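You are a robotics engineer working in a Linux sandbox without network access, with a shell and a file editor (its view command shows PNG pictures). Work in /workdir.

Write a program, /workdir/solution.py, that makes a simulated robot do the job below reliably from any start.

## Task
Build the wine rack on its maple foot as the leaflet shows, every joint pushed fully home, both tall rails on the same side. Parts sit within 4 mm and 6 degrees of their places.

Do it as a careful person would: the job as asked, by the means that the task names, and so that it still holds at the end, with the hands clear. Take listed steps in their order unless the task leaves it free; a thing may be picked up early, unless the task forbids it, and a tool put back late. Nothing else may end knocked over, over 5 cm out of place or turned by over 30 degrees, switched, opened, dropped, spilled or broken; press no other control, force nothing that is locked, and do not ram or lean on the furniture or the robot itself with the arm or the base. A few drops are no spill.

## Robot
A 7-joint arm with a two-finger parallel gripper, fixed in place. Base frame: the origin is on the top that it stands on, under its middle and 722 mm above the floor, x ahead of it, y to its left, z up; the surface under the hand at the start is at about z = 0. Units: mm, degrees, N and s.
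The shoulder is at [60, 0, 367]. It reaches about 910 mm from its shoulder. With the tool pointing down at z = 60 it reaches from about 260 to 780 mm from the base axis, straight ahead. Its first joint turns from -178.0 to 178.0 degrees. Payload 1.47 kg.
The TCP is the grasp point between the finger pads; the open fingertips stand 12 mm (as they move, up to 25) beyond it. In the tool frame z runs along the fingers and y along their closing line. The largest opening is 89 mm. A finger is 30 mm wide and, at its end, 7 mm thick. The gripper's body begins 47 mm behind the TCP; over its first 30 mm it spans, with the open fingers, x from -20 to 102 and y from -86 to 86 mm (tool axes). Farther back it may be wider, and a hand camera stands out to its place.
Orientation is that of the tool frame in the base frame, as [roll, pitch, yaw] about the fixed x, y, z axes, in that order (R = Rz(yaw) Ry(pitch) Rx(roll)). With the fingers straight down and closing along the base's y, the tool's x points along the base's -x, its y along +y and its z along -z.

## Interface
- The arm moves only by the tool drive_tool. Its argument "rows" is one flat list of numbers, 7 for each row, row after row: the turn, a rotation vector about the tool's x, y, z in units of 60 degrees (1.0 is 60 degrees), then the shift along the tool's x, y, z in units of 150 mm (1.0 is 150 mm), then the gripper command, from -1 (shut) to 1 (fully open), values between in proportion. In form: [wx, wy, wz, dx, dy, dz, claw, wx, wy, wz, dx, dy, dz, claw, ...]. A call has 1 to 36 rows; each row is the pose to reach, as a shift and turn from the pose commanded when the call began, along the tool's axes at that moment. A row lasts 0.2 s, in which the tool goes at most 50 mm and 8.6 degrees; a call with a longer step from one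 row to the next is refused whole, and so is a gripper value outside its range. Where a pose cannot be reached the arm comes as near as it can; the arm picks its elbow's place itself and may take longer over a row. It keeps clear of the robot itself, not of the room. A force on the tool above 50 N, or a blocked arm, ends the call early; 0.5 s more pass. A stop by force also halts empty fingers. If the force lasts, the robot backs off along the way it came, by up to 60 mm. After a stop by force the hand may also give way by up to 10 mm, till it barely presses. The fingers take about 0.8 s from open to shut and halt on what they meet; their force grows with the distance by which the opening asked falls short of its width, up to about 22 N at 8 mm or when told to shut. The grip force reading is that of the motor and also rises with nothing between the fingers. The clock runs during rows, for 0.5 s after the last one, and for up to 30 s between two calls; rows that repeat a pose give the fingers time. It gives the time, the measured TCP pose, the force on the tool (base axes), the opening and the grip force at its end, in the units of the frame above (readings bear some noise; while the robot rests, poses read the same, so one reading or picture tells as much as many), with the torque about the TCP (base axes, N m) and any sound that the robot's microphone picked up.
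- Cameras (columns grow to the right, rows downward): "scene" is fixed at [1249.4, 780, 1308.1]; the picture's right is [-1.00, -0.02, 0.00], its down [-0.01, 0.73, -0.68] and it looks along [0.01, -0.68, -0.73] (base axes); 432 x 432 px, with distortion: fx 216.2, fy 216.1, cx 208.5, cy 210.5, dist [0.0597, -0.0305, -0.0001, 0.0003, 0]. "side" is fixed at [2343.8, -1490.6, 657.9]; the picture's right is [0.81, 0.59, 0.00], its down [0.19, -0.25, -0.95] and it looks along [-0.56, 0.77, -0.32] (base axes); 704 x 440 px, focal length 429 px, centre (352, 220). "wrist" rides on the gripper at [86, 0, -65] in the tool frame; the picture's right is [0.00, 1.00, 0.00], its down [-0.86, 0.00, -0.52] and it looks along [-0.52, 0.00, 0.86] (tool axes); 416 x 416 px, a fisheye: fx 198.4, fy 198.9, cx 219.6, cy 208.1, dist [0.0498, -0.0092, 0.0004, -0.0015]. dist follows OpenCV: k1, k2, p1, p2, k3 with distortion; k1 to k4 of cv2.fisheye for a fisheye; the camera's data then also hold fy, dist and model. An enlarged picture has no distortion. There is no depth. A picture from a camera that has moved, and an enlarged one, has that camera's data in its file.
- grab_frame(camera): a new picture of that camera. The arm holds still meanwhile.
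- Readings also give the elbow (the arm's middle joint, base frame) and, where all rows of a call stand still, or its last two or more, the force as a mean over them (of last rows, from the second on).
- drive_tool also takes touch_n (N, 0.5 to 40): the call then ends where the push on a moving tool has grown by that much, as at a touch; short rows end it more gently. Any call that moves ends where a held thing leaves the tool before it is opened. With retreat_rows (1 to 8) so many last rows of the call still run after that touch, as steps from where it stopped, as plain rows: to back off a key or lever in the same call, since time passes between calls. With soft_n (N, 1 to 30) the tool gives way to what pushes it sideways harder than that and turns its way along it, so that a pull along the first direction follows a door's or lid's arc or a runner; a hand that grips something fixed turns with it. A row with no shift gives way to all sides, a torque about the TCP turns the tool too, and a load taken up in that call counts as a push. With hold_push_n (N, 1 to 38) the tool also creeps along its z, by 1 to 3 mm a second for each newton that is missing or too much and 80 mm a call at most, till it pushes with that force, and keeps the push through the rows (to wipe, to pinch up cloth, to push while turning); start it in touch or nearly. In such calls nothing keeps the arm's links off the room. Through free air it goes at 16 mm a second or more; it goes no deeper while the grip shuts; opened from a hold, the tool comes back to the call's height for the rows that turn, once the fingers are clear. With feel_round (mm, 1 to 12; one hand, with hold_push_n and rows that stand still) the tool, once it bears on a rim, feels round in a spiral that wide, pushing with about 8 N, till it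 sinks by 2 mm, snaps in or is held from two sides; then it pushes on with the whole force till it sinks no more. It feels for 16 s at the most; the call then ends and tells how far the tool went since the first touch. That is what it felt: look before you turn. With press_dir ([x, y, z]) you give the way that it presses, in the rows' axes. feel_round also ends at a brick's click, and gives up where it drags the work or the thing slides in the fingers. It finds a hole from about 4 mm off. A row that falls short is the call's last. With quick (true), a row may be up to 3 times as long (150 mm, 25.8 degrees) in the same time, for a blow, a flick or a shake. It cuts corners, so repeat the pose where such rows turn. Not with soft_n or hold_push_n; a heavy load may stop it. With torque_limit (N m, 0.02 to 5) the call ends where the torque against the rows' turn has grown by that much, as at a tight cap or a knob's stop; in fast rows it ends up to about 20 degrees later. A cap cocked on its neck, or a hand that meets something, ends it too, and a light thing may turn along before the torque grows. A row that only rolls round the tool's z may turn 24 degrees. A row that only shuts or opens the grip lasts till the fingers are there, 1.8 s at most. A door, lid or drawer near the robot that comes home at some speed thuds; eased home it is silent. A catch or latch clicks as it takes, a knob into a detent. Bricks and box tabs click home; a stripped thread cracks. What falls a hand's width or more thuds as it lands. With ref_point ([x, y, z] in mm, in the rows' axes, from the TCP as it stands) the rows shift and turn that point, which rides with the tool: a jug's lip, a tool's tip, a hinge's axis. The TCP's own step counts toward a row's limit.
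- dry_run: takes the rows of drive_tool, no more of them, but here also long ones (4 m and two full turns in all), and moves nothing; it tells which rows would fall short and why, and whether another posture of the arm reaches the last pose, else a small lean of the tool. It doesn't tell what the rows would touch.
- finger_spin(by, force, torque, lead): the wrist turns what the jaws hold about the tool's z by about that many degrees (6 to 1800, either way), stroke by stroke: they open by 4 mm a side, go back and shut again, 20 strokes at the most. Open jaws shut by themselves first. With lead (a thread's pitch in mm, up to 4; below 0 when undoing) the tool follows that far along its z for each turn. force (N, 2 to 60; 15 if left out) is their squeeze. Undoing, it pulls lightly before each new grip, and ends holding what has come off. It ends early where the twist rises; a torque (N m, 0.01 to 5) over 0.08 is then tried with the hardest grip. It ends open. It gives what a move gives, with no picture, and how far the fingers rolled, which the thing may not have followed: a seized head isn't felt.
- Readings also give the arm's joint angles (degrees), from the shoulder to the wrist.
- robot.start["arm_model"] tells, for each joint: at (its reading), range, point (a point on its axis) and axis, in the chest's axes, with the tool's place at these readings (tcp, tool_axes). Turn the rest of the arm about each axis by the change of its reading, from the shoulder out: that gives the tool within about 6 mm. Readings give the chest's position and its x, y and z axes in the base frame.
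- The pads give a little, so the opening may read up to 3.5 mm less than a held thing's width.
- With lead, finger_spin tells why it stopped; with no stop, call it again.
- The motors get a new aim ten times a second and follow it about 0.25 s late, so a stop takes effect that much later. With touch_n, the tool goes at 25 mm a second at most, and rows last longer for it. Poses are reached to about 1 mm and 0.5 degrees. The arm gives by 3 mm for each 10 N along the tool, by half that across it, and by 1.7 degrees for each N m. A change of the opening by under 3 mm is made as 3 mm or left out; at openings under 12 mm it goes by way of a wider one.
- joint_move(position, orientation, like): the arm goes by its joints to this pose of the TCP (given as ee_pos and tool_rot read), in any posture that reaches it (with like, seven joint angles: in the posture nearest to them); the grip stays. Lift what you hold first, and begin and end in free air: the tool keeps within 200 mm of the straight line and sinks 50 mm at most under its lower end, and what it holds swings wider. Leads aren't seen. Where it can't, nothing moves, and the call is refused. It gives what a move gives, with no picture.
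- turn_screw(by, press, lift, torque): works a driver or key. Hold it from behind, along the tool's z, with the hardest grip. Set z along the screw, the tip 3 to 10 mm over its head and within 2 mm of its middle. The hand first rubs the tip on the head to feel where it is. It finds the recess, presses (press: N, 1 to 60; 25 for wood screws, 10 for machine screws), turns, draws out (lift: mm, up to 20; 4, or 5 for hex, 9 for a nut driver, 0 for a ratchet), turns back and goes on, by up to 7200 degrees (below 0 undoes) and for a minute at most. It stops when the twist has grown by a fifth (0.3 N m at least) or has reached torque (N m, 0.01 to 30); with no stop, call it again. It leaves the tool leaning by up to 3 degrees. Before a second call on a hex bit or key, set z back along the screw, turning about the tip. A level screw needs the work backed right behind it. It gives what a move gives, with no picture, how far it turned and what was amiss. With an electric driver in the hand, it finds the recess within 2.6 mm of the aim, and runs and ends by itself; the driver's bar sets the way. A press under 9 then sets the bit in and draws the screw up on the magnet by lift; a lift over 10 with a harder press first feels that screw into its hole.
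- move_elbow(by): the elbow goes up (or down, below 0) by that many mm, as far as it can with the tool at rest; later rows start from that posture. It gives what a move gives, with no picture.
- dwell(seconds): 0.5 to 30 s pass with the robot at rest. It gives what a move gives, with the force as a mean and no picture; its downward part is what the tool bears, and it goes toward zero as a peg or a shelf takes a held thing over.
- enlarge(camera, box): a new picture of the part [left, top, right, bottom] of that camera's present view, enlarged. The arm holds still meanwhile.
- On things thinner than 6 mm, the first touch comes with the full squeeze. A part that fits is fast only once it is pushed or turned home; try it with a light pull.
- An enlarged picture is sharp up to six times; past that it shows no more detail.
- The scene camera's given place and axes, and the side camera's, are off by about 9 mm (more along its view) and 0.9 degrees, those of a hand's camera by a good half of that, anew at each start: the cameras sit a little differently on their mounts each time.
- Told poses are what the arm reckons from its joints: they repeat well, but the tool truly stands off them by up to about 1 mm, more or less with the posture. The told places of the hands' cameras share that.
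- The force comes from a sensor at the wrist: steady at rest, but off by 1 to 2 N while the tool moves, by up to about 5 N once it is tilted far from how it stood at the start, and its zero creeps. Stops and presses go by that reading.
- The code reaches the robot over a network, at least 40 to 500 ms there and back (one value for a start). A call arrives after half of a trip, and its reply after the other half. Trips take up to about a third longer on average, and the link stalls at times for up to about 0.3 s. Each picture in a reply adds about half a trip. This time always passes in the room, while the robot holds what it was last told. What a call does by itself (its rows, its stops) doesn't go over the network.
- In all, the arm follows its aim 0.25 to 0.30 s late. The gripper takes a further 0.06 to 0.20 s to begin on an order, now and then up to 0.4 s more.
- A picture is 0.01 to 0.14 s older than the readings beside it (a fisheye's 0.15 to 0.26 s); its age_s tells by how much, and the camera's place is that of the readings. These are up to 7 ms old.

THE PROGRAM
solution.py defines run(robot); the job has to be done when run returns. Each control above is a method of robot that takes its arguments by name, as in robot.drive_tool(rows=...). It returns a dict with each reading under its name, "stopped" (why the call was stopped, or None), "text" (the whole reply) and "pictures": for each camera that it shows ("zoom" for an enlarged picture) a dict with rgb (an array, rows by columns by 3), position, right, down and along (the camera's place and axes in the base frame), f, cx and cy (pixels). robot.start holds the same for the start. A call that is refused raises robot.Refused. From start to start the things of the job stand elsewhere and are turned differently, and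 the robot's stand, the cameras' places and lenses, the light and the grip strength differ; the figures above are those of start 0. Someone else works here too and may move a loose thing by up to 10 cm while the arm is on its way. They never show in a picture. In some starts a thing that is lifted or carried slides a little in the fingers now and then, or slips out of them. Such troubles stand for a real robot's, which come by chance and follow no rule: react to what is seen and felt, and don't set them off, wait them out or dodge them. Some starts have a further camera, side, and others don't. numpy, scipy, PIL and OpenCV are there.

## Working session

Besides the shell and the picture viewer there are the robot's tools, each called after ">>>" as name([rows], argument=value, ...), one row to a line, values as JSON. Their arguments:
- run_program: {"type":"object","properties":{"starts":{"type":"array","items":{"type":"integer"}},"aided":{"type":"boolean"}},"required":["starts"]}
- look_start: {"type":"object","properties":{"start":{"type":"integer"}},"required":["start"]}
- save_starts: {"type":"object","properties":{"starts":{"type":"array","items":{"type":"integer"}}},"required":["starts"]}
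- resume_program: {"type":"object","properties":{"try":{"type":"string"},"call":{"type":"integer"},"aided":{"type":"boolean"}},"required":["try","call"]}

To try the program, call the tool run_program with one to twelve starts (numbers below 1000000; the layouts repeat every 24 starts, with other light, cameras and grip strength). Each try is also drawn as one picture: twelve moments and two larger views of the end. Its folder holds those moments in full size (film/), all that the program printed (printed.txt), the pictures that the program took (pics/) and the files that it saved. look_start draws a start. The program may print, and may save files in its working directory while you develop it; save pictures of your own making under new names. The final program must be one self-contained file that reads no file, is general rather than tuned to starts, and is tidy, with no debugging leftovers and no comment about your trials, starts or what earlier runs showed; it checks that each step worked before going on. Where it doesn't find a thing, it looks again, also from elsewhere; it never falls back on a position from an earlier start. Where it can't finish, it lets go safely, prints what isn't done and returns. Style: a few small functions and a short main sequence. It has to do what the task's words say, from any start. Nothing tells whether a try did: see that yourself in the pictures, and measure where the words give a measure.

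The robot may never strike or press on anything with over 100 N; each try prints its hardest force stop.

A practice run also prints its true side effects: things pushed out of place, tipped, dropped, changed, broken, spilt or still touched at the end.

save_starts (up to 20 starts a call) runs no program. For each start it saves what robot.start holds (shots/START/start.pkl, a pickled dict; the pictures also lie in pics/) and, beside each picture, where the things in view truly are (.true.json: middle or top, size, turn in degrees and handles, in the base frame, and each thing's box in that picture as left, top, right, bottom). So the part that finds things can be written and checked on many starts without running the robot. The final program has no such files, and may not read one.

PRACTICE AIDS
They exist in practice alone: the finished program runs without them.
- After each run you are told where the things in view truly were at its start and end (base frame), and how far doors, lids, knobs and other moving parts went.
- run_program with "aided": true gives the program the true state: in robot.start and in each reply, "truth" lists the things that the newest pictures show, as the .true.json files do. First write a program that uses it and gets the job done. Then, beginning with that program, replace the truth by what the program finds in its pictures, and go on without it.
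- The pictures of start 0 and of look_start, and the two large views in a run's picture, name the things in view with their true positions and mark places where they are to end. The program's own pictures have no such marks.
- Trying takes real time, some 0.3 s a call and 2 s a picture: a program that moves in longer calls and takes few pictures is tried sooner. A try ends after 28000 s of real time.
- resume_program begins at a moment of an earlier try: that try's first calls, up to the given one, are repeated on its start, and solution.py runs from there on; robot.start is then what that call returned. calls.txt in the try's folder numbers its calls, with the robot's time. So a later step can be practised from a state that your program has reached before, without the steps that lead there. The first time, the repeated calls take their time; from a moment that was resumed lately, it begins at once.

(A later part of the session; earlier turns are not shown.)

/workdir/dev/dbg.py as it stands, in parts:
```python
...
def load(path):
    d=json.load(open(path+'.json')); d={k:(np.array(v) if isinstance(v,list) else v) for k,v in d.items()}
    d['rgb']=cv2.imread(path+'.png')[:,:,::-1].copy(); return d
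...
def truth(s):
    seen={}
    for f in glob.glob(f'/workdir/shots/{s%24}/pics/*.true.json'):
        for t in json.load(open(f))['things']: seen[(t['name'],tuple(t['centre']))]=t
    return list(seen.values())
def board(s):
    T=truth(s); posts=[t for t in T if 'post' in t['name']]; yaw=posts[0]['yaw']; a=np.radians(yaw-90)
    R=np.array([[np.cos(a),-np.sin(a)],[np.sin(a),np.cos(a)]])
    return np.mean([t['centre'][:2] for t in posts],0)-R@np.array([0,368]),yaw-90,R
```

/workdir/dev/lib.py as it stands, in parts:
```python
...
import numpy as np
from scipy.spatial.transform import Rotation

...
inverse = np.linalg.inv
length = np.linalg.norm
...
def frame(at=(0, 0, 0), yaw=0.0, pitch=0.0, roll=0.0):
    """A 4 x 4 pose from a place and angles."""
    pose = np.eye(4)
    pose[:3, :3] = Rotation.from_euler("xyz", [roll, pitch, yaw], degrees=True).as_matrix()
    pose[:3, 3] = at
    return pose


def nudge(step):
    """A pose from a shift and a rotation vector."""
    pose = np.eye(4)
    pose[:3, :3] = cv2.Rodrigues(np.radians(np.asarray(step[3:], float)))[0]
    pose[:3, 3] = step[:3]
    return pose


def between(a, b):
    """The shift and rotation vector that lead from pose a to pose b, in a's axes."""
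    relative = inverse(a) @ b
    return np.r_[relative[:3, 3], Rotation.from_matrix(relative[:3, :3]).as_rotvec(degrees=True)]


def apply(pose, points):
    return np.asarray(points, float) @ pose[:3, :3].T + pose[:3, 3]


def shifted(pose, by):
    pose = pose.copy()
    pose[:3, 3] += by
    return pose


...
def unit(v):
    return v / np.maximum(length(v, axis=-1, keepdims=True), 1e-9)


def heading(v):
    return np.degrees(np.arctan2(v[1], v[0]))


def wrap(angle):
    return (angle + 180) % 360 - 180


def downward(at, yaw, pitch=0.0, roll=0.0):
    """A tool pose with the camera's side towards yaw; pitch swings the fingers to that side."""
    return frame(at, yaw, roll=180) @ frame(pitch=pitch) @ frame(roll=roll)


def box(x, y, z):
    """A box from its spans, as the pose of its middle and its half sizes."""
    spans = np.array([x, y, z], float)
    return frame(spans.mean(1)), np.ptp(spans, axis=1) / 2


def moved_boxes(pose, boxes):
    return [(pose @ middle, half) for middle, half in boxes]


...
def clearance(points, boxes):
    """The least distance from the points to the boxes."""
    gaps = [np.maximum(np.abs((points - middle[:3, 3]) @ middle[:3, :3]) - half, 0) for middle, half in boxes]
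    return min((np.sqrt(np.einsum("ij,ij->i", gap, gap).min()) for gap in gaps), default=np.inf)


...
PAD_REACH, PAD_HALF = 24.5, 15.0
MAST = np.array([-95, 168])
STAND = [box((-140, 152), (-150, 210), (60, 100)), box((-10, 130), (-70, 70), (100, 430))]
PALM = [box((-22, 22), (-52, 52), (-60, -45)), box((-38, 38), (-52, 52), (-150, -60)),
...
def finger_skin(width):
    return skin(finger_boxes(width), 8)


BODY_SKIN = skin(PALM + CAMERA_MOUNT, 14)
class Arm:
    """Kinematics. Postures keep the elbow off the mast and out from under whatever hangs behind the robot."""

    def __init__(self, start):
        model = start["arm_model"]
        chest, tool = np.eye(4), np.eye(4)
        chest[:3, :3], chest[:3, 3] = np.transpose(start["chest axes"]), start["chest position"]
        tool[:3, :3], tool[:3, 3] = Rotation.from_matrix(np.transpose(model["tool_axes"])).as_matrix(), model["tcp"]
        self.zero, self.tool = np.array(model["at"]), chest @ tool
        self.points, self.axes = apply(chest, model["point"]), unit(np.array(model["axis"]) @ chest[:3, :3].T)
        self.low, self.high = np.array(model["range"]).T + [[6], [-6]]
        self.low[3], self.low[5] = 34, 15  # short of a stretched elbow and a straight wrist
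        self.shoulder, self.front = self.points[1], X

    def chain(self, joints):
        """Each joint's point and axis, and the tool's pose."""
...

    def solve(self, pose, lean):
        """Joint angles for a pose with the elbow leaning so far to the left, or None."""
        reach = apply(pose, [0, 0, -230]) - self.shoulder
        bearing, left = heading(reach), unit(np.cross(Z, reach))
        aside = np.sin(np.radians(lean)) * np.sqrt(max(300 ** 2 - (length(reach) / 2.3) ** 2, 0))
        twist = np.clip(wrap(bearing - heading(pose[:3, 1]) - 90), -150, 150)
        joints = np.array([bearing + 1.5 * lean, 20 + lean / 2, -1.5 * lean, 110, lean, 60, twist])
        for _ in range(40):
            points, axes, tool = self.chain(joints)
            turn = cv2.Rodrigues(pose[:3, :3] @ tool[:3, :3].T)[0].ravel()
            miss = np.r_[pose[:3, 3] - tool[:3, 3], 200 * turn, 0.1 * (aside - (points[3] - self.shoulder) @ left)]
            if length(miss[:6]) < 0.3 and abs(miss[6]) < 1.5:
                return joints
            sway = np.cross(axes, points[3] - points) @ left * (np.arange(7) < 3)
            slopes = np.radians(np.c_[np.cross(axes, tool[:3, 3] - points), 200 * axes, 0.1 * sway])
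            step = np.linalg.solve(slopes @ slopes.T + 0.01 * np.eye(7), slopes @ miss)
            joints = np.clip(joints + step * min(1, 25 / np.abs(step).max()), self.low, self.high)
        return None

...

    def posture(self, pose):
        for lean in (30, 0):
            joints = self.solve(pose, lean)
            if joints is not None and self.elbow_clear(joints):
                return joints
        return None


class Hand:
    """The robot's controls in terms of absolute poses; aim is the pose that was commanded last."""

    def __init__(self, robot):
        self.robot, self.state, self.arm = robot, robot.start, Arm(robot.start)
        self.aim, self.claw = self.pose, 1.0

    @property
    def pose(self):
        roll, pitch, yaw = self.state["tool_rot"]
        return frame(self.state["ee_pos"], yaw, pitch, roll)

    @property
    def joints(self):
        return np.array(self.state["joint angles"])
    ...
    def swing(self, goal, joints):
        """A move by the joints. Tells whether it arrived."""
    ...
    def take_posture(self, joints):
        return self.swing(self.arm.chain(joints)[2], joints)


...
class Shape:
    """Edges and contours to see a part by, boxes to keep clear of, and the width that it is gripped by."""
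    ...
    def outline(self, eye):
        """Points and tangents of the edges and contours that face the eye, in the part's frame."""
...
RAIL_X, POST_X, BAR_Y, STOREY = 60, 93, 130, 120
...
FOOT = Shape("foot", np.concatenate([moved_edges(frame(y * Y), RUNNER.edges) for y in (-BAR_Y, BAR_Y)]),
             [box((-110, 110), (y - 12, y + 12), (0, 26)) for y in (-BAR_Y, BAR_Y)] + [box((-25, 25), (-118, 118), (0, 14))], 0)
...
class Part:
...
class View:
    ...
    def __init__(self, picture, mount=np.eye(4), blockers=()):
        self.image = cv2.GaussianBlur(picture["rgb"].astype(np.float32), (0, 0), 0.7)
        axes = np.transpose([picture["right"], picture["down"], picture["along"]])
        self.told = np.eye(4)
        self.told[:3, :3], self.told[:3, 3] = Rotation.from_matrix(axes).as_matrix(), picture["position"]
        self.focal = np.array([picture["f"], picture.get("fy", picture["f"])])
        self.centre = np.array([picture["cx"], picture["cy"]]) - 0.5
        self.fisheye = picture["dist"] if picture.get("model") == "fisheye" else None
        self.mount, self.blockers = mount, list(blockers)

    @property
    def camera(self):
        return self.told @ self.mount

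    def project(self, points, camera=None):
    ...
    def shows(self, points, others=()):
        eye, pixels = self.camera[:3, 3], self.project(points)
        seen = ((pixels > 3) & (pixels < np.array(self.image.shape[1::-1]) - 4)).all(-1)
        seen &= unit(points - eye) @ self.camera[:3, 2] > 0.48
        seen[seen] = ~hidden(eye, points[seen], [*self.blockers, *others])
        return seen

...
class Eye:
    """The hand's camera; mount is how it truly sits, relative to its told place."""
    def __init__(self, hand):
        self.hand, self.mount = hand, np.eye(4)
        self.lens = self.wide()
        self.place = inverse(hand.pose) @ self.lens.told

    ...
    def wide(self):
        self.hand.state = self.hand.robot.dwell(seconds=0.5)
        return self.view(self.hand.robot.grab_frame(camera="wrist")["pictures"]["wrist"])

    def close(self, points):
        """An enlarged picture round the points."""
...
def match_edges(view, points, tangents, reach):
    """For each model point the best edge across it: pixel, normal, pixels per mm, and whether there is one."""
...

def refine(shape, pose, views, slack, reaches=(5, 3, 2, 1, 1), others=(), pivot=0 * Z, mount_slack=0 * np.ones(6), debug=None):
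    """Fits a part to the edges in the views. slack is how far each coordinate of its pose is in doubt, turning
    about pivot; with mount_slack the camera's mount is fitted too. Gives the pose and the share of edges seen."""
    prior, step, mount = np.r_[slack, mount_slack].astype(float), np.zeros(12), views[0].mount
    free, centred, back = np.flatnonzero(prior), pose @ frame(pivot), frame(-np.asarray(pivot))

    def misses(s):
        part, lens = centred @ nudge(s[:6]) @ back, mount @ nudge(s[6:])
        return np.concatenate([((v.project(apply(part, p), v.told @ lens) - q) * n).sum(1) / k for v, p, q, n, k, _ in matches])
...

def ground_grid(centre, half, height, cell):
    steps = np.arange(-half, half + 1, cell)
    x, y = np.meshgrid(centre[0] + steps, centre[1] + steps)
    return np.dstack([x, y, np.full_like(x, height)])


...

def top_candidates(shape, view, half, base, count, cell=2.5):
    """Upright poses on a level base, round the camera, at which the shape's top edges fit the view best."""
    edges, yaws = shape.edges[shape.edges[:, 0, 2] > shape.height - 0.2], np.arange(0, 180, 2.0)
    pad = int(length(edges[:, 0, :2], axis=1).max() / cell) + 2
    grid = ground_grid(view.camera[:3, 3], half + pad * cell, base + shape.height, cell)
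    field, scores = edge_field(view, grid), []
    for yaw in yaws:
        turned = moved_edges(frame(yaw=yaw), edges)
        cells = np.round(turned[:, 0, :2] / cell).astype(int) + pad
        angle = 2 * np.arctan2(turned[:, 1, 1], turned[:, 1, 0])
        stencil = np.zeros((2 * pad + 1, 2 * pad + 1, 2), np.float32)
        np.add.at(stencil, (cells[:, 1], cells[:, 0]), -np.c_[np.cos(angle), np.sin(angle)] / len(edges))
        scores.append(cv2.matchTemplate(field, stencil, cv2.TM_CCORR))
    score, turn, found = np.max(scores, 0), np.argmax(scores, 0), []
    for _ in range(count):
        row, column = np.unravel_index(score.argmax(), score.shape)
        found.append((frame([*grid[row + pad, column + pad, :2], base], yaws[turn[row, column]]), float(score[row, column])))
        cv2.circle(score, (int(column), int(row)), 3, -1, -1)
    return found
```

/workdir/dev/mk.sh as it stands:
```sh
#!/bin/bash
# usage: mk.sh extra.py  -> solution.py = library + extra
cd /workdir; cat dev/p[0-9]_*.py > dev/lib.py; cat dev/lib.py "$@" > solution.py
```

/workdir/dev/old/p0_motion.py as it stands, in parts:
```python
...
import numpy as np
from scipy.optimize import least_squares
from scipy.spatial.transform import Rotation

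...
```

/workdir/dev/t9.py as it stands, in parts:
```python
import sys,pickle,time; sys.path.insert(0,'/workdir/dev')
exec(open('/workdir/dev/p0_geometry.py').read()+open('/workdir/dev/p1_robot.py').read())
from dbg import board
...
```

```bash
cd /workdir; python3 - <<'EOF'
s=open('dev/p1_robot.py').read()
a=s.index('    def solve(self, pose, lean):'); b=s.index('class Hand:')
s=s[:a]+'''    def posture(self, pose):
        """Joint angles for a pose with the third joint at zero, or None."""
        bearing = heading(apply(pose, [0, 0, -230]) - self.shoulder)
        twist = np.clip(wrap(bearing - heading(pose[:3, 1]) - 90), -150, 150)
        joints = np.array([bearing, 25, 0, 110, 0, 60, twist])
        for _ in range(30):
            points, axes, tool = self.chain(joints)
            miss = np.r_[pose[:3, 3] - tool[:3, 3], 200 * cv2.Rodrigues(pose[:3, :3] @ tool[:3, :3].T)[0].ravel()]
            if length(miss) < 0.3:
                return joints if self.elbow_clear(points[3], axes[3]) else None
            slopes = np.radians(np.c_[np.cross(axes, tool[:3, 3] - points), 200 * axes]) * (np.arange(7) != 2)[:, None]
            step = np.linalg.solve(slopes @ slopes.T + 0.01 * np.eye(7), slopes @ miss)
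            joints = np.clip(joints + step * min(1, 25 / np.abs(step).max()), self.low, self.high)
        return None

    def elbow_clear(self, elbow, axis):
        knuckles = np.array([elbow, elbow - 90 * axis])
        ahead, under = (knuckles - self.shoulder) @ self.front + 32, 700 - knuckles[:, 2]
        return np.hypot(np.maximum(ahead, 0), np.maximum(under, 0)).min() > 55


'''+s[b:]
s=s.replace('MAST = np.array([-95, 168])\n','')
s=s.replace('"""Kinematics. Postures keep the elbow off the mast and out from under whatever hangs behind the robot."""','"""Kinematics. Postures keep the elbow ahead of the shoulder or low, away from what is behind the robot."""')
s=s.replace('self.low[3], self.low[5] = 34, 15  # short of a stretched elbow and a straight wrist','self.low[[1, 3, 5]] = -2, 34, 15  # short of leaning back, a stretched elbow and a straight wrist')
open('dev/p1_robot.py','w').write(s)

s=open('dev/p3_vision.py').read()
a=s.index('def refine('); b=s.index('def ground_grid')
s=s[:a]+'''def refine(shape, pose, views, slack, reaches=(5, 3, 2, 1, 1), others=(), pivot=0 * Z, debug=None):
    """Fits a part to the edges in the views. slack is how far each coordinate of its pose is in doubt,
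    turning about pivot. Gives the pose and the share of its edges that are where they should be."""
    prior, step = np.array(slack, float), np.zeros(6)
    free, centred, back = np.flatnonzero(prior), pose @ frame(pivot), frame(-np.asarray(pivot))

    def misses(trial):
        part = centred @ nudge(trial) @ back
        return np.concatenate([((view.project(apply(part, points)) - pixels) * normal).sum(1) / size
                               for view, points, pixels, normal, size, _ in matches])

    for reach in reaches:
        matches = []
        for view in views:
            points, tangents = shape.outline(apply(inverse(pose), view.camera[:3, 3]))
            seen = view.shows(apply(pose, points), others)
            if seen.sum() > 3:
                matches.append((view, points[seen],
                                *match_edges(view, apply(pose, points[seen]), tangents[seen] @ pose[:3, :3].T, reach)))
        if not matches:
            return pose, 0.0
        scale, found = (np.concatenate([match[k] for match in matches]) for k in (4, 5))
        spread, miss = np.maximum(0.3 * reach, 0.6 / scale), misses(step)
        slopes = np.transpose([(misses(step + 0.01 * np.eye(6)[k]) - miss) / 0.01 for k in free])
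        for _ in range(4):
            weight = found / (1 + (miss / spread) ** 2) ** 2 / spread ** 2 / 4
            change = np.linalg.solve(slopes.T * weight @ slopes + np.diag(prior[free] ** -2),
                                     -slopes.T @ (weight * miss) - step[free] * prior[free] ** -2)
            step[free] += change
            miss = miss + slopes @ change
        pose = centred @ nudge(step) @ back
    good = found & (np.abs(miss) < np.maximum(0.6, 1.2 / scale))
    if debug is not None: debug.update(matches=matches, miss=miss, good=good, pose=pose)  # DEBUG
    return pose, float(good.sum() / (len(good) + 3))


'''+s[b:]
s=s.replace('def top_candidates(shape, view, half, base, count, cell=2.5):','def top_candidates(shape, view, centre, half, base, count, cell=2.5):').replace('round the camera, at','near centre, at').replace('ground_grid(view.camera[:3, 3], half','ground_grid(centre, half')
s=s.replace('''        self.mount, self.blockers = mount, list(blockers)

    @property
    def camera(self):
        return self.told @ self.mount
''','''        self.blockers = list(blockers)
''').replace('''        self.told = np.eye(4)
        self.told[:3, :3], self.told[:3, 3] = Rotation.from_matrix(axes).as_matrix(), picture["position"]
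''','''        told = np.eye(4)
        told[:3, :3], told[:3, 3] = Rotation.from_matrix(axes).as_matrix(), picture["position"]
        self.camera = told @ mount
''').replace('inverse(hand.pose) @ self.lens.told','inverse(hand.pose) @ self.lens.camera')
open('dev/p3_vision.py','w').write(s)
s=open('dev/p0_geometry.py').read()
s=s.replace('from scipy.spatial','from scipy.optimize import least_squares\nfrom scipy.spatial')
open('dev/p0_geometry.py','w').write(s)
EOF
cat > dev/p4_bench.py <<'EOF'
# ---------------------------------------------------------------- the bench, and getting about over it

BOARD_TOP = 12
BOARD = box((-130, 190), (-400, 400), (-BOARD_TOP, 0))  # these three are in the frame of the foot
BEHIND_BOARD = [box((-500, -175), (-340, 130), (-12, 100)), box((-500, -240), (-340, 230), (-12, 260))]
UNSEEN = Shape("unseen things", FOOT.edges, [box((-130, 190), (-400, 400), (0, 165))], 0)
TABLE = box((-1500, 1500), (-1500, 1500), (-50, 0))


class Trouble(Exception):
    """A step did not go as it should."""


class Bench:
    """The robot, and what it knows of the things in front of it."""

    def __init__(self, robot):
        self.hand = Hand(robot)
        self.eye = Eye(self.hand)
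        self.foot, self.site, self.parts, self.fixtures = None, None, [], STAND + [TABLE]
        self.held, self.in_hand = None, None

    def set_site(self, foot):
        self.foot, self.site = Part(FOOT, foot), foot
        self.foot.fitted = True
        self.parts = [self.foot, Part(UNSEEN, foot)]
        self.fixtures = STAND + [TABLE] + moved_boxes(foot, [BOARD] + BEHIND_BOARD)
        self.hand.arm.front = foot[:3, 0]

    def floor(self, at):
        """The height of the board or the table at a place."""
        return BOARD_TOP * (clearance(apply(inverse(self.site), [[*at[:2], BOARD_TOP]]), [BOARD]) < 0.5)

    def others(self, *skipped):
        return [b for part in self.parts if part not in (self.held, *skipped) and part.shape is not UNSEEN for b in part.boxes]

    def obstacles(self, *skipped):
        return self.fixtures + [b for part in self.parts if part not in (self.held, *skipped) for b in part.boxes]

    def loose(self, *shapes):
        return [part for part in self.parts if part.shape in shapes and not part.fitted]

    def leg_is_clear(self, start, end, ends):
        """Whether the hand and its load stay clear on a move by the joints, more widely away from the route's ends."""
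        points = np.r_[BODY_SKIN, finger_skin(round(self.hand.width))]
        if self.held:
            points = np.r_[points, apply(self.in_hand, self.held.shape.skin)]
        obstacles = self.obstacles()
        for share in np.linspace(0, 1, int(np.abs(end - start).max() / 3) + 4)[1:]:
            tool = self.hand.arm.chain(start + share * (end - start))[2]
            margin = min(22, 2 + 0.15 * length(ends - tool[:3, 3], axis=1).min())
            if clearance(apply(tool, points), obstacles) < margin:
                return False
        return True

    def route(self, goal):
        """Poses and postures that lead to the goal: straight there, or by way of higher places."""
        arm, here = self.hand.arm, self.hand.pose
        last, ends = arm.posture(goal), np.array([here[:3, 3], goal[:3, 3]])
        if last is None:
            return None
        for level, shift in product((0, 150, 220, 290, 360), (0, 60, 140)):
            stops = []
            for pose in (here, goal):
                out = (pose[:3, 3] - arm.shoulder) * [1, 1, 0]
                step = unit(out) * np.clip(500 - length(out), -shift, shift) + Z * max(level - pose[2, 3], 0)
                if length(step) > 10 and (joints := arm.posture(shifted(pose, step))) is not None:
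                    stops.append((shifted(pose, step), joints))
            stops.append((goal, last))
            postures = [self.hand.joints] + [joints for _, joints in stops]
            if all(self.leg_is_clear(a, b, ends) for a, b in zip(postures, postures[1:])):
                return stops
        return None

    def travel(self, *goals):
        """Goes to the first of the goals that there is a clear way to."""
        stops = next(filter(None, map(self.route, goals)), None)
        if not stops:
            raise Trouble("there is no clear way")
        for pose, joints in stops:
            if not self.hand.swing(pose, joints):
                raise Trouble("the arm was stopped on its way")

    def viewpoints(self, target, distance, turns=(0, 45, -45, 90, -90), pitches=(16, 0, -16, -32)):
        """Tool poses from which the camera has the target in free view."""
        bearing = heading(target - self.hand.arm.shoulder)
        for pitch, turn in product(pitches, turns):
            pose = downward([0, 0, 0], bearing + turn, pitch)
            yield shifted(pose, target - apply(pose, self.eye.place[:3, 3] + distance * unit(np.array([-0.28, 0, 1]))))


def find_foot(bench):
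    """Looks round from where the hand is, turning only the wrist. The foot's x points away from the robot."""
    hand, first = bench.hand, bench.hand.joints
    for spin in (0, 80, 160, 240):
        joints = first - np.r_[np.zeros(6), np.sign(first[6]) * spin]
        if spin:
            hand.swing(hand.aim @ frame(yaw=joints[6] - hand.joints[6]), joints)
        view = bench.eye.wide()
        for pose, score in top_candidates(FOOT, view, view.camera[:3, 3], 480, BOARD_TOP, 2):
            pose, support = refine(FOOT, pose, [view], [8, 8, 5, 0, 0, 3])
            log("foot", spin, pose[:3, 3], score, support)  # DEBUG
            if score > 0.4 and support > 0.8:
                ahead = np.sign((pose[:3, 3] - hand.arm.shoulder) @ pose[:3, 0])
                return frame([*pose[:2, 3], BOARD_TOP], heading(ahead * pose[:3, 0]))
    raise Trouble("the foot is not to be seen")


def unfold(hand):
    """Raises the hand, stands the upper arm up, and there turns the first and third joints into line."""
    now, front = hand.joints, heading(hand.arm.front)
    for joints in (now + [0, 0, 0, -15, 0, 15, 0], [now[0], 0, front - now[0], 103, 0, 77, now[6]], [front, 12, 0, 103, 0, 65, 0]):
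        if not hand.take_posture(np.array(joints)):
            raise Trouble("the arm was stopped while it unfolded")
        log("unfold", hand.joints)  # DEBUG


def calibrate(bench):
    """Finds how the camera sits on the hand, and the foot's exact place, from several views of the foot."""
    guess, eye, sightings = bench.foot.pose, bench.eye, []
    for turn, x, y in ((-80, 40, 0), (0, 0, -60), (80, 60, -20), (0, 60, 40)):
        yaw = heading(guess[:3, 3] - bench.hand.arm.shoulder) + turn
        bench.travel(*(downward(apply(guess, [x + out, y, 205]), yaw) for out in (0, 40, 80)))
        view = eye.wide()
        pose = top_candidates(FOOT, view, guess[:3, 3], 30, BOARD_TOP, 1)[0][0]
        pose = refine(FOOT, frame(pose[:3, 3], heading(pose[:3, 0] * np.sign(pose[:3, 0] @ guess[:3, 0]))), [view], [8, 8, 8, 1, 1, 2])[0]
        views = [eye.close(apply(pose, [[-115, y, 26], [115, y, 26]])) for y in (-BAR_Y, BAR_Y)]
        pose, support = refine(FOOT, pose, views, [3, 3, 3, 1, 1, 1], (2, 1, 1))
        log("sighting", between(guess, pose), support)  # DEBUG
        if support > 0.7:
            sightings.append((view.camera, inverse(view.camera) @ pose))
    if len(sightings) < 3:
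        raise Trouble("the foot could not be measured")

    def foot(x):
        return guess @ frame([x[6], x[7], 0], x[8])

    def misfit(x):
        gaps = [between(foot(x), camera @ nudge(x[:6]) @ seen) * [1, 1, 1, 2, 2, 4] for camera, seen in sightings]
        return np.r_[np.ravel(gaps), x[:3] / 20, x[3:6] / 3]
    fit = least_squares(misfit, np.zeros(9))
    log("mount", fit.x[:6], "foot", foot(fit.x)[:3, 3], heading(foot(fit.x)[:3, 0]), "worst", np.abs(fit.fun).max())  # DEBUG
    eye.mount = nudge(fit.x[:6])
    bench.set_site(foot(fit.x))


EOF
cat > dev/p9_debug.py <<'EOF'
np.set_printoptions(precision=2, suppress=True, linewidth=220)  # DEBUG
def log(*a):  # DEBUG
    with open("log.txt", "a") as f: print(*[round(x, 2) if isinstance(x, float) else x for x in a], file=f)  # DEBUG
EOF
cat > dev/e5.py <<'EOF'
def run(robot):
    import pickle
    bench=Bench(robot); bench.set_site(find_foot(bench)); unfold(bench.hand); calibrate(bench)
    views=[]
    for x,y in ((30,-280),(30,-100),(100,100),(100,280),(-60,200),(60,380),(-120,330)):
        bench.travel(*bench.viewpoints(apply(bench.site,[x,y,0]),340)); v=bench.eye.wide(); log(x,y,bench.hand.pose[:3,3],bench.hand.joints)
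        views.append(v)
        if y==-280: views.append(bench.eye.close(apply(bench.site,[[-130,-251,46],[190,-251,46]])))
    pickle.dump(dict(foot=bench.site,views=[v.__dict__ for v in views]),open('survey.pkl','wb'))
EOF
dev/mk.sh dev/e5.py; python3 - <<'EOF'
import sys,pickle,time; sys.path.insert(0,'/workdir/dev')
from lib import *
from dbg import *
out=[]
for s in range(24):
    o,yaw,R=board(s)
    for t in truth(s):
        if 'leaflet' in t['name']:
            c=R.T@(np.array(t['centre'][:2])-o)+[30,0]; F=frame([*c,0],t['yaw']-yaw-90)
            out.append((s,*apply(F,[[96,-210,0],[96,210,0]])[:,:2].round().astype(int).tolist()))
print(out)
arm=Arm(pickle.load(open(f'/workdir/shots/2/start.pkl','rb')))
for at,yaw,p,r in (([410,-22,200],0,-15,0),([270,-22,154],0,-45,0),([270,-22,210],0,-45,0),([156,-116,25],-40,-45,0),([156,-116,25],-10,-45,0),([333,-697,70],0,35,0),([333,-753,60],0,35,-20),([333,-753,130],0,35,-20),([375,-641,50],0,0,0),([252,-260,220],-90,0,0),([252,-260,260],-90,0,0),([450,-150,40],70,60,0)):
    print(at,yaw,p,r,arm.posture(downward(at,yaw,p,r)))
EOF
```

```text
[(0, [-154, -198], [-277, 204]), (8, [-232, -295], [-232, 125]), (9, [-155, -271], [-163, 149]), (16, [-285, -214], [-190, 195]), (17, [-275, -239], [-195, 173]), (22, [-182, -314], [-153, 105])]
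[410, -22, 200] 0 -15 0 [ -3.1    0.2    0.   137.6   -0.97  57.17  -2.5 ]
[270, -22, 154] 0 -45 0 [ -3.38   9.61   0.   142.08  -2.52  73.26  -1.68]
[270, -22, 210] 0 -45 0 [ -3.29   1.1    0.   140.57  -2.37  83.28  -2.07]
[156, -116, 25] -40 -45 0 [-45.71  29.71   0.   149.98  -5.72  45.3   -0.04]
[156, -116, 25] -10 -45 0 [-32.72  28.93   0.   152.73 -23.42  43.46   0.94]
[333, -697, 70] 0 35 0 [-77.35  79.58   0.    38.12  40.01  60.53 -97.14]
[333, -753, 60] 0 35 -20 [ -74.11   78.83    0.     45.92   49.66   33.88 -104.86]
[333, -753, 130] 0 35 -20 [ -74.32   68.11    0.     54.46   47.35   35.47 -102.2 ]
[375, -641, 50] 0 0 0 [-63.8   77.07   0.    39.59   0.    63.32 -63.83]
[252, -260, 220] -90 0 0 None
[252, -260, 260] -90 0 0 None
[450, -150, 40] 70 60 0 [ -45.14   47.67    0.    113.6    56.97   69.17 -161.88]
```

```bash
cd /workdir; ls; ls dev runs; cat dev/mk.sh; wc -l dev/p*.py; cat dev/p0_geometry.py dev/p1_robot.py
```

```text
dev
pics
runs
shots
solution.py
start0
dev:
base.py
cam.py
dbg.py
e1.py
e2.py
e3.py
e4.py
e5.py
lib.py
mk.sh
mont.py
mount2.npy
old
p0_geometry.py
p1_robot.py
p2_shapes.py
p3_vision.py
p4_bench.py
p9_debug.py
t1.py
t2.py
t3.py
t4.py
t5.py
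t6.py
t7.py
t8.py
t9.py
t_ik.py

runs:
002_start1
004_start0
005_start0
006_start0
007_start0
008_start2
009_start2
010_start2
011_start2
012_start2
013_start2
014_start0
014_start1
014_start2
015_start2
016_start19
016_start5
017_start0
017_start1
017_start13
017_start17
017_start19
017_start21
017_start4
017_start8
#!/bin/bash
# usage: mk.sh extra.py  -> solution.py = library + extra
cd /workdir; cat dev/p[0-9]_*.py > dev/lib.py; cat dev/lib.py "$@" > solution.py
  104 dev/p0_geometry.py
  133 dev/p1_robot.py
  118 dev/p2_shapes.py
  160 dev/p3_vision.py
  146 dev/p4_bench.py
    3 dev/p9_debug.py
  664 total
"""Builds the wine rack: lower rails, posts, runners, upper rails, finials. Units: mm, degrees, N."""
from functools import lru_cache
from itertools import product

import cv2
import numpy as np
from scipy.optimize import least_squares
from scipy.spatial.transform import Rotation

X, Y, Z = np.eye(3)
inverse = np.linalg.inv
length = np.linalg.norm


# ---------------------------------------------------------------- geometry

def frame(at=(0, 0, 0), yaw=0.0, pitch=0.0, roll=0.0):
    """A 4 x 4 pose from a place and angles."""
    pose = np.eye(4)
    pose[:3, :3] = Rotation.from_euler("xyz", [roll, pitch, yaw], degrees=True).as_matrix()
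    pose[:3, 3] = at
    return pose


def nudge(step):
    """A pose from a shift and a rotation vector."""
    pose = np.eye(4)
    pose[:3, :3] = cv2.Rodrigues(np.radians(np.asarray(step[3:], float)))[0]
    pose[:3, 3] = step[:3]
    return pose


def between(a, b):
    """The shift and rotation vector that lead from pose a to pose b, in a's axes."""
    relative = inverse(a) @ b
    return np.r_[relative[:3, 3], Rotation.from_matrix(relative[:3, :3]).as_rotvec(degrees=True)]


def apply(pose, points):
    return np.asarray(points, float) @ pose[:3, :3].T + pose[:3, 3]


def shifted(pose, by):
    pose = pose.copy()
    pose[:3, 3] += by
    return pose


def raised(pose, by):
    return shifted(pose, Z * by)


def unit(v):
    return v / np.maximum(length(v, axis=-1, keepdims=True), 1e-9)


def heading(v):
    return np.degrees(np.arctan2(v[1], v[0]))


def wrap(angle):
    return (angle + 180) % 360 - 180


def downward(at, yaw, pitch=0.0, roll=0.0):
    """A tool pose with the camera's side towards yaw; pitch swings the fingers to that side."""
    return frame(at, yaw, roll=180) @ frame(pitch=pitch) @ frame(roll=roll)


def box(x, y, z):
    """A box from its spans, as the pose of its middle and its half sizes."""
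    spans = np.array([x, y, z], float)
    return frame(spans.mean(1)), np.ptp(spans, axis=1) / 2


def moved_boxes(pose, boxes):
    return [(pose @ middle, half) for middle, half in boxes]


def skin(boxes, gap):
    """Points spread over the faces of boxes."""
    points = []
    for middle, half in boxes:
        grid = np.stack(np.meshgrid(*[np.linspace(-h, h, int(2 * h / gap) + 2) for h in half]), -1).reshape(-1, 3)
        points.append(apply(middle, grid[np.isclose(np.abs(grid), half).any(1)]))
    return np.concatenate(points)


def clearance(points, boxes):
    """The least distance from the points to the boxes."""
    gaps = [np.maximum(np.abs((points - middle[:3, 3]) @ middle[:3, :3]) - half, 0) for middle, half in boxes]
    return min((np.sqrt(np.einsum("ij,ij->i", gap, gap).min()) for gap in gaps), default=np.inf)


def hidden(eye, points, boxes):
    """Which of the points have a box between them and the eye."""
    behind = np.zeros(points.shape[:-1], bool)
    for middle, half in boxes:
        origin, rays = (eye - middle[:3, 3]) @ middle[:3, :3], (points - eye) @ middle[:3, :3] + 1e-9
        near, far = (-np.sign(rays) * half - origin) / rays, (np.sign(rays) * half - origin) / rays
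        behind |= np.maximum(near.max(-1), 0) < np.minimum(far.min(-1), 0.995)
    return behind


# ---------------------------------------------------------------- the robot

PAD_REACH, PAD_HALF = 24.5, 15.0
STAND = [box((-140, 152), (-150, 210), (60, 100)), box((-10, 130), (-70, 70), (100, 430))]
PALM = [box((-22, 22), (-52, 52), (-60, -45)), box((-38, 38), (-52, 52), (-150, -60)),
        box((-58, -32), (-22, 22), (-122, -80)), box((-45, 45), (-45, 45), (-290, -150))]
CAMERA_MOUNT = [box((72, 108), (-15, 15), (-100, -55)), box((38, 90), (-15, 15), (-135, -95))]


@lru_cache(maxsize=None)
def finger_boxes(width):
    tip, boxes = PAD_REACH - 12.5 * (width / 89) ** 2.7, []
    for half, thick, z in ((PAD_HALF, 7, (tip - 10, tip)), (16, 13, (tip - 38, tip - 10)),
                           (14, 28, (tip - 55, tip - 38)), (14, 47, (-90, tip - 55))):
        boxes += [box((-half, half), (side * width / 2, side * (width / 2 + thick)), z) for side in (-1, 1)]
    return boxes


@lru_cache(maxsize=None)
def finger_skin(width):
    return skin(finger_boxes(width), 8)


BODY_SKIN = skin(PALM + CAMERA_MOUNT, 14)


class Arm:
    """Kinematics. Postures keep the elbow ahead of the shoulder or low, away from what is behind the robot."""

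    def __init__(self, start):
        model = start["arm_model"]
        chest, tool = np.eye(4), np.eye(4)
        chest[:3, :3], chest[:3, 3] = np.transpose(start["chest axes"]), start["chest position"]
        tool[:3, :3], tool[:3, 3] = Rotation.from_matrix(np.transpose(model["tool_axes"])).as_matrix(), model["tcp"]
        self.zero, self.tool = np.array(model["at"]), chest @ tool
        self.points, self.axes = apply(chest, model["point"]), unit(np.array(model["axis"]) @ chest[:3, :3].T)
        self.low, self.high = np.array(model["range"]).T + [[6], [-6]]
        self.low[[1, 3, 5]] = -2, 34, 15  # short of leaning back, a stretched elbow and a straight wrist
        self.shoulder, self.front = self.points[1], X

    def chain(self, joints):
        """Each joint's point and axis, and the tool's pose."""
        pose, points, axes = np.eye(4), [], []
        for point, axis, angle in zip(self.points, self.axes, joints - self.zero):
            points.append(apply(pose, point))
            axes.append(pose[:3, :3] @ axis)
            link = nudge([0, 0, 0, *axis * angle])
            link[:3, 3] = point - link[:3, :3] @ point
            pose = pose @ link
        return np.array(points), np.array(axes), pose @ self.tool

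    def posture(self, pose):
        """Joint angles for a pose with the third joint at zero, or None."""
        bearing = heading(apply(pose, [0, 0, -230]) - self.shoulder)
        twist = np.clip(wrap(bearing - heading(pose[:3, 1]) - 90), -150, 150)
        joints = np.array([bearing, 25, 0, 110, 0, 60, twist])
        for _ in range(30):
            points, axes, tool = self.chain(joints)
            miss = np.r_[pose[:3, 3] - tool[:3, 3], 200 * cv2.Rodrigues(pose[:3, :3] @ tool[:3, :3].T)[0].ravel()]
            if length(miss) < 0.3:
                return joints if self.elbow_clear(points[3], axes[3]) else None
            slopes = np.radians(np.c_[np.cross(axes, tool[:3, 3] - points), 200 * axes]) * (np.arange(7) != 2)[:, None]
            step = np.linalg.solve(slopes @ slopes.T + 0.01 * np.eye(7), slopes @ miss)
            joints = np.clip(joints + step * min(1, 25 / np.abs(step).max()), self.low, self.high)
        return None

    def elbow_clear(self, elbow, axis):
        knuckles = np.array([elbow, elbow - 90 * axis])
        ahead, under = (knuckles - self.shoulder) @ self.front + 32, 700 - knuckles[:, 2]
        return np.hypot(np.maximum(ahead, 0), np.maximum(under, 0)).min() > 55


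class Hand:
    """The robot's controls in terms of absolute poses; aim is the pose that was commanded last."""

    def __init__(self, robot):
        self.robot, self.state, self.arm = robot, robot.start, Arm(robot.start)
        self.aim, self.claw = self.pose, 1.0

    @property
    def pose(self):
        roll, pitch, yaw = self.state["tool_rot"]
        return frame(self.state["ee_pos"], yaw, pitch, roll)

    @property
    def joints(self):
        return np.array(self.state["joint angles"])

    @property
    def width(self):
        return self.state["grip_width"]

    @property
    def force(self):
        return np.array(self.state["ft_force"])

    def drive(self, poses, **options):
        """One row for each pose. Tells whether the call was stopped."""
        steps = [between(self.aim, pose) for pose in poses]
        rows = [float(v) for step in steps for v in (*step[3:] / 60, *step[:3] / 150, self.claw)]
        self.state = self.robot.drive_tool(rows=rows, **options)
        self.aim = self.pose if self.state["stopped"] else poses[-1]
        return bool(self.state["stopped"])

    def move(self, *goals, pace=30.0, rest=0, **options):
        """Straight lines through the goals. Tells whether the tool was stopped on the way."""
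        poses = [self.aim]
        for goal in goals:
            start, step = poses[-1], between(poses[-1], goal)
            count = int(np.ceil(max(length(step[:3]) / pace, length(step[3:]) / 6, 1)))
            poses += [start @ nudge(step * i / count) for i in range(1, count + 1)]
        poses = poses[1:] + [poses[-1]] * rest
        return any(self.drive(poses[i:i + 36], **options) for i in range(0, len(poses), 36))

    def grip(self, width):
        self.claw = float(np.clip(width / 44.4 - 1, -1, 1))
        self.drive([self.aim] * 5)

    def swing(self, goal, joints):
        """A move by the joints. Tells whether it arrived."""
        angles = Rotation.from_matrix(goal[:3, :3]).as_euler("xyz", degrees=True)
        try:
            self.state = self.robot.joint_move(position=goal[:3, 3].tolist(), orientation=angles.tolist(),
                                               like=joints.tolist())
        except self.robot.Refused:
            return False
        self.aim = self.pose if self.state["stopped"] else goal
        return not self.state["stopped"]

    def take_posture(self, joints):
        return self.swing(self.arm.chain(joints)[2], joints)
```

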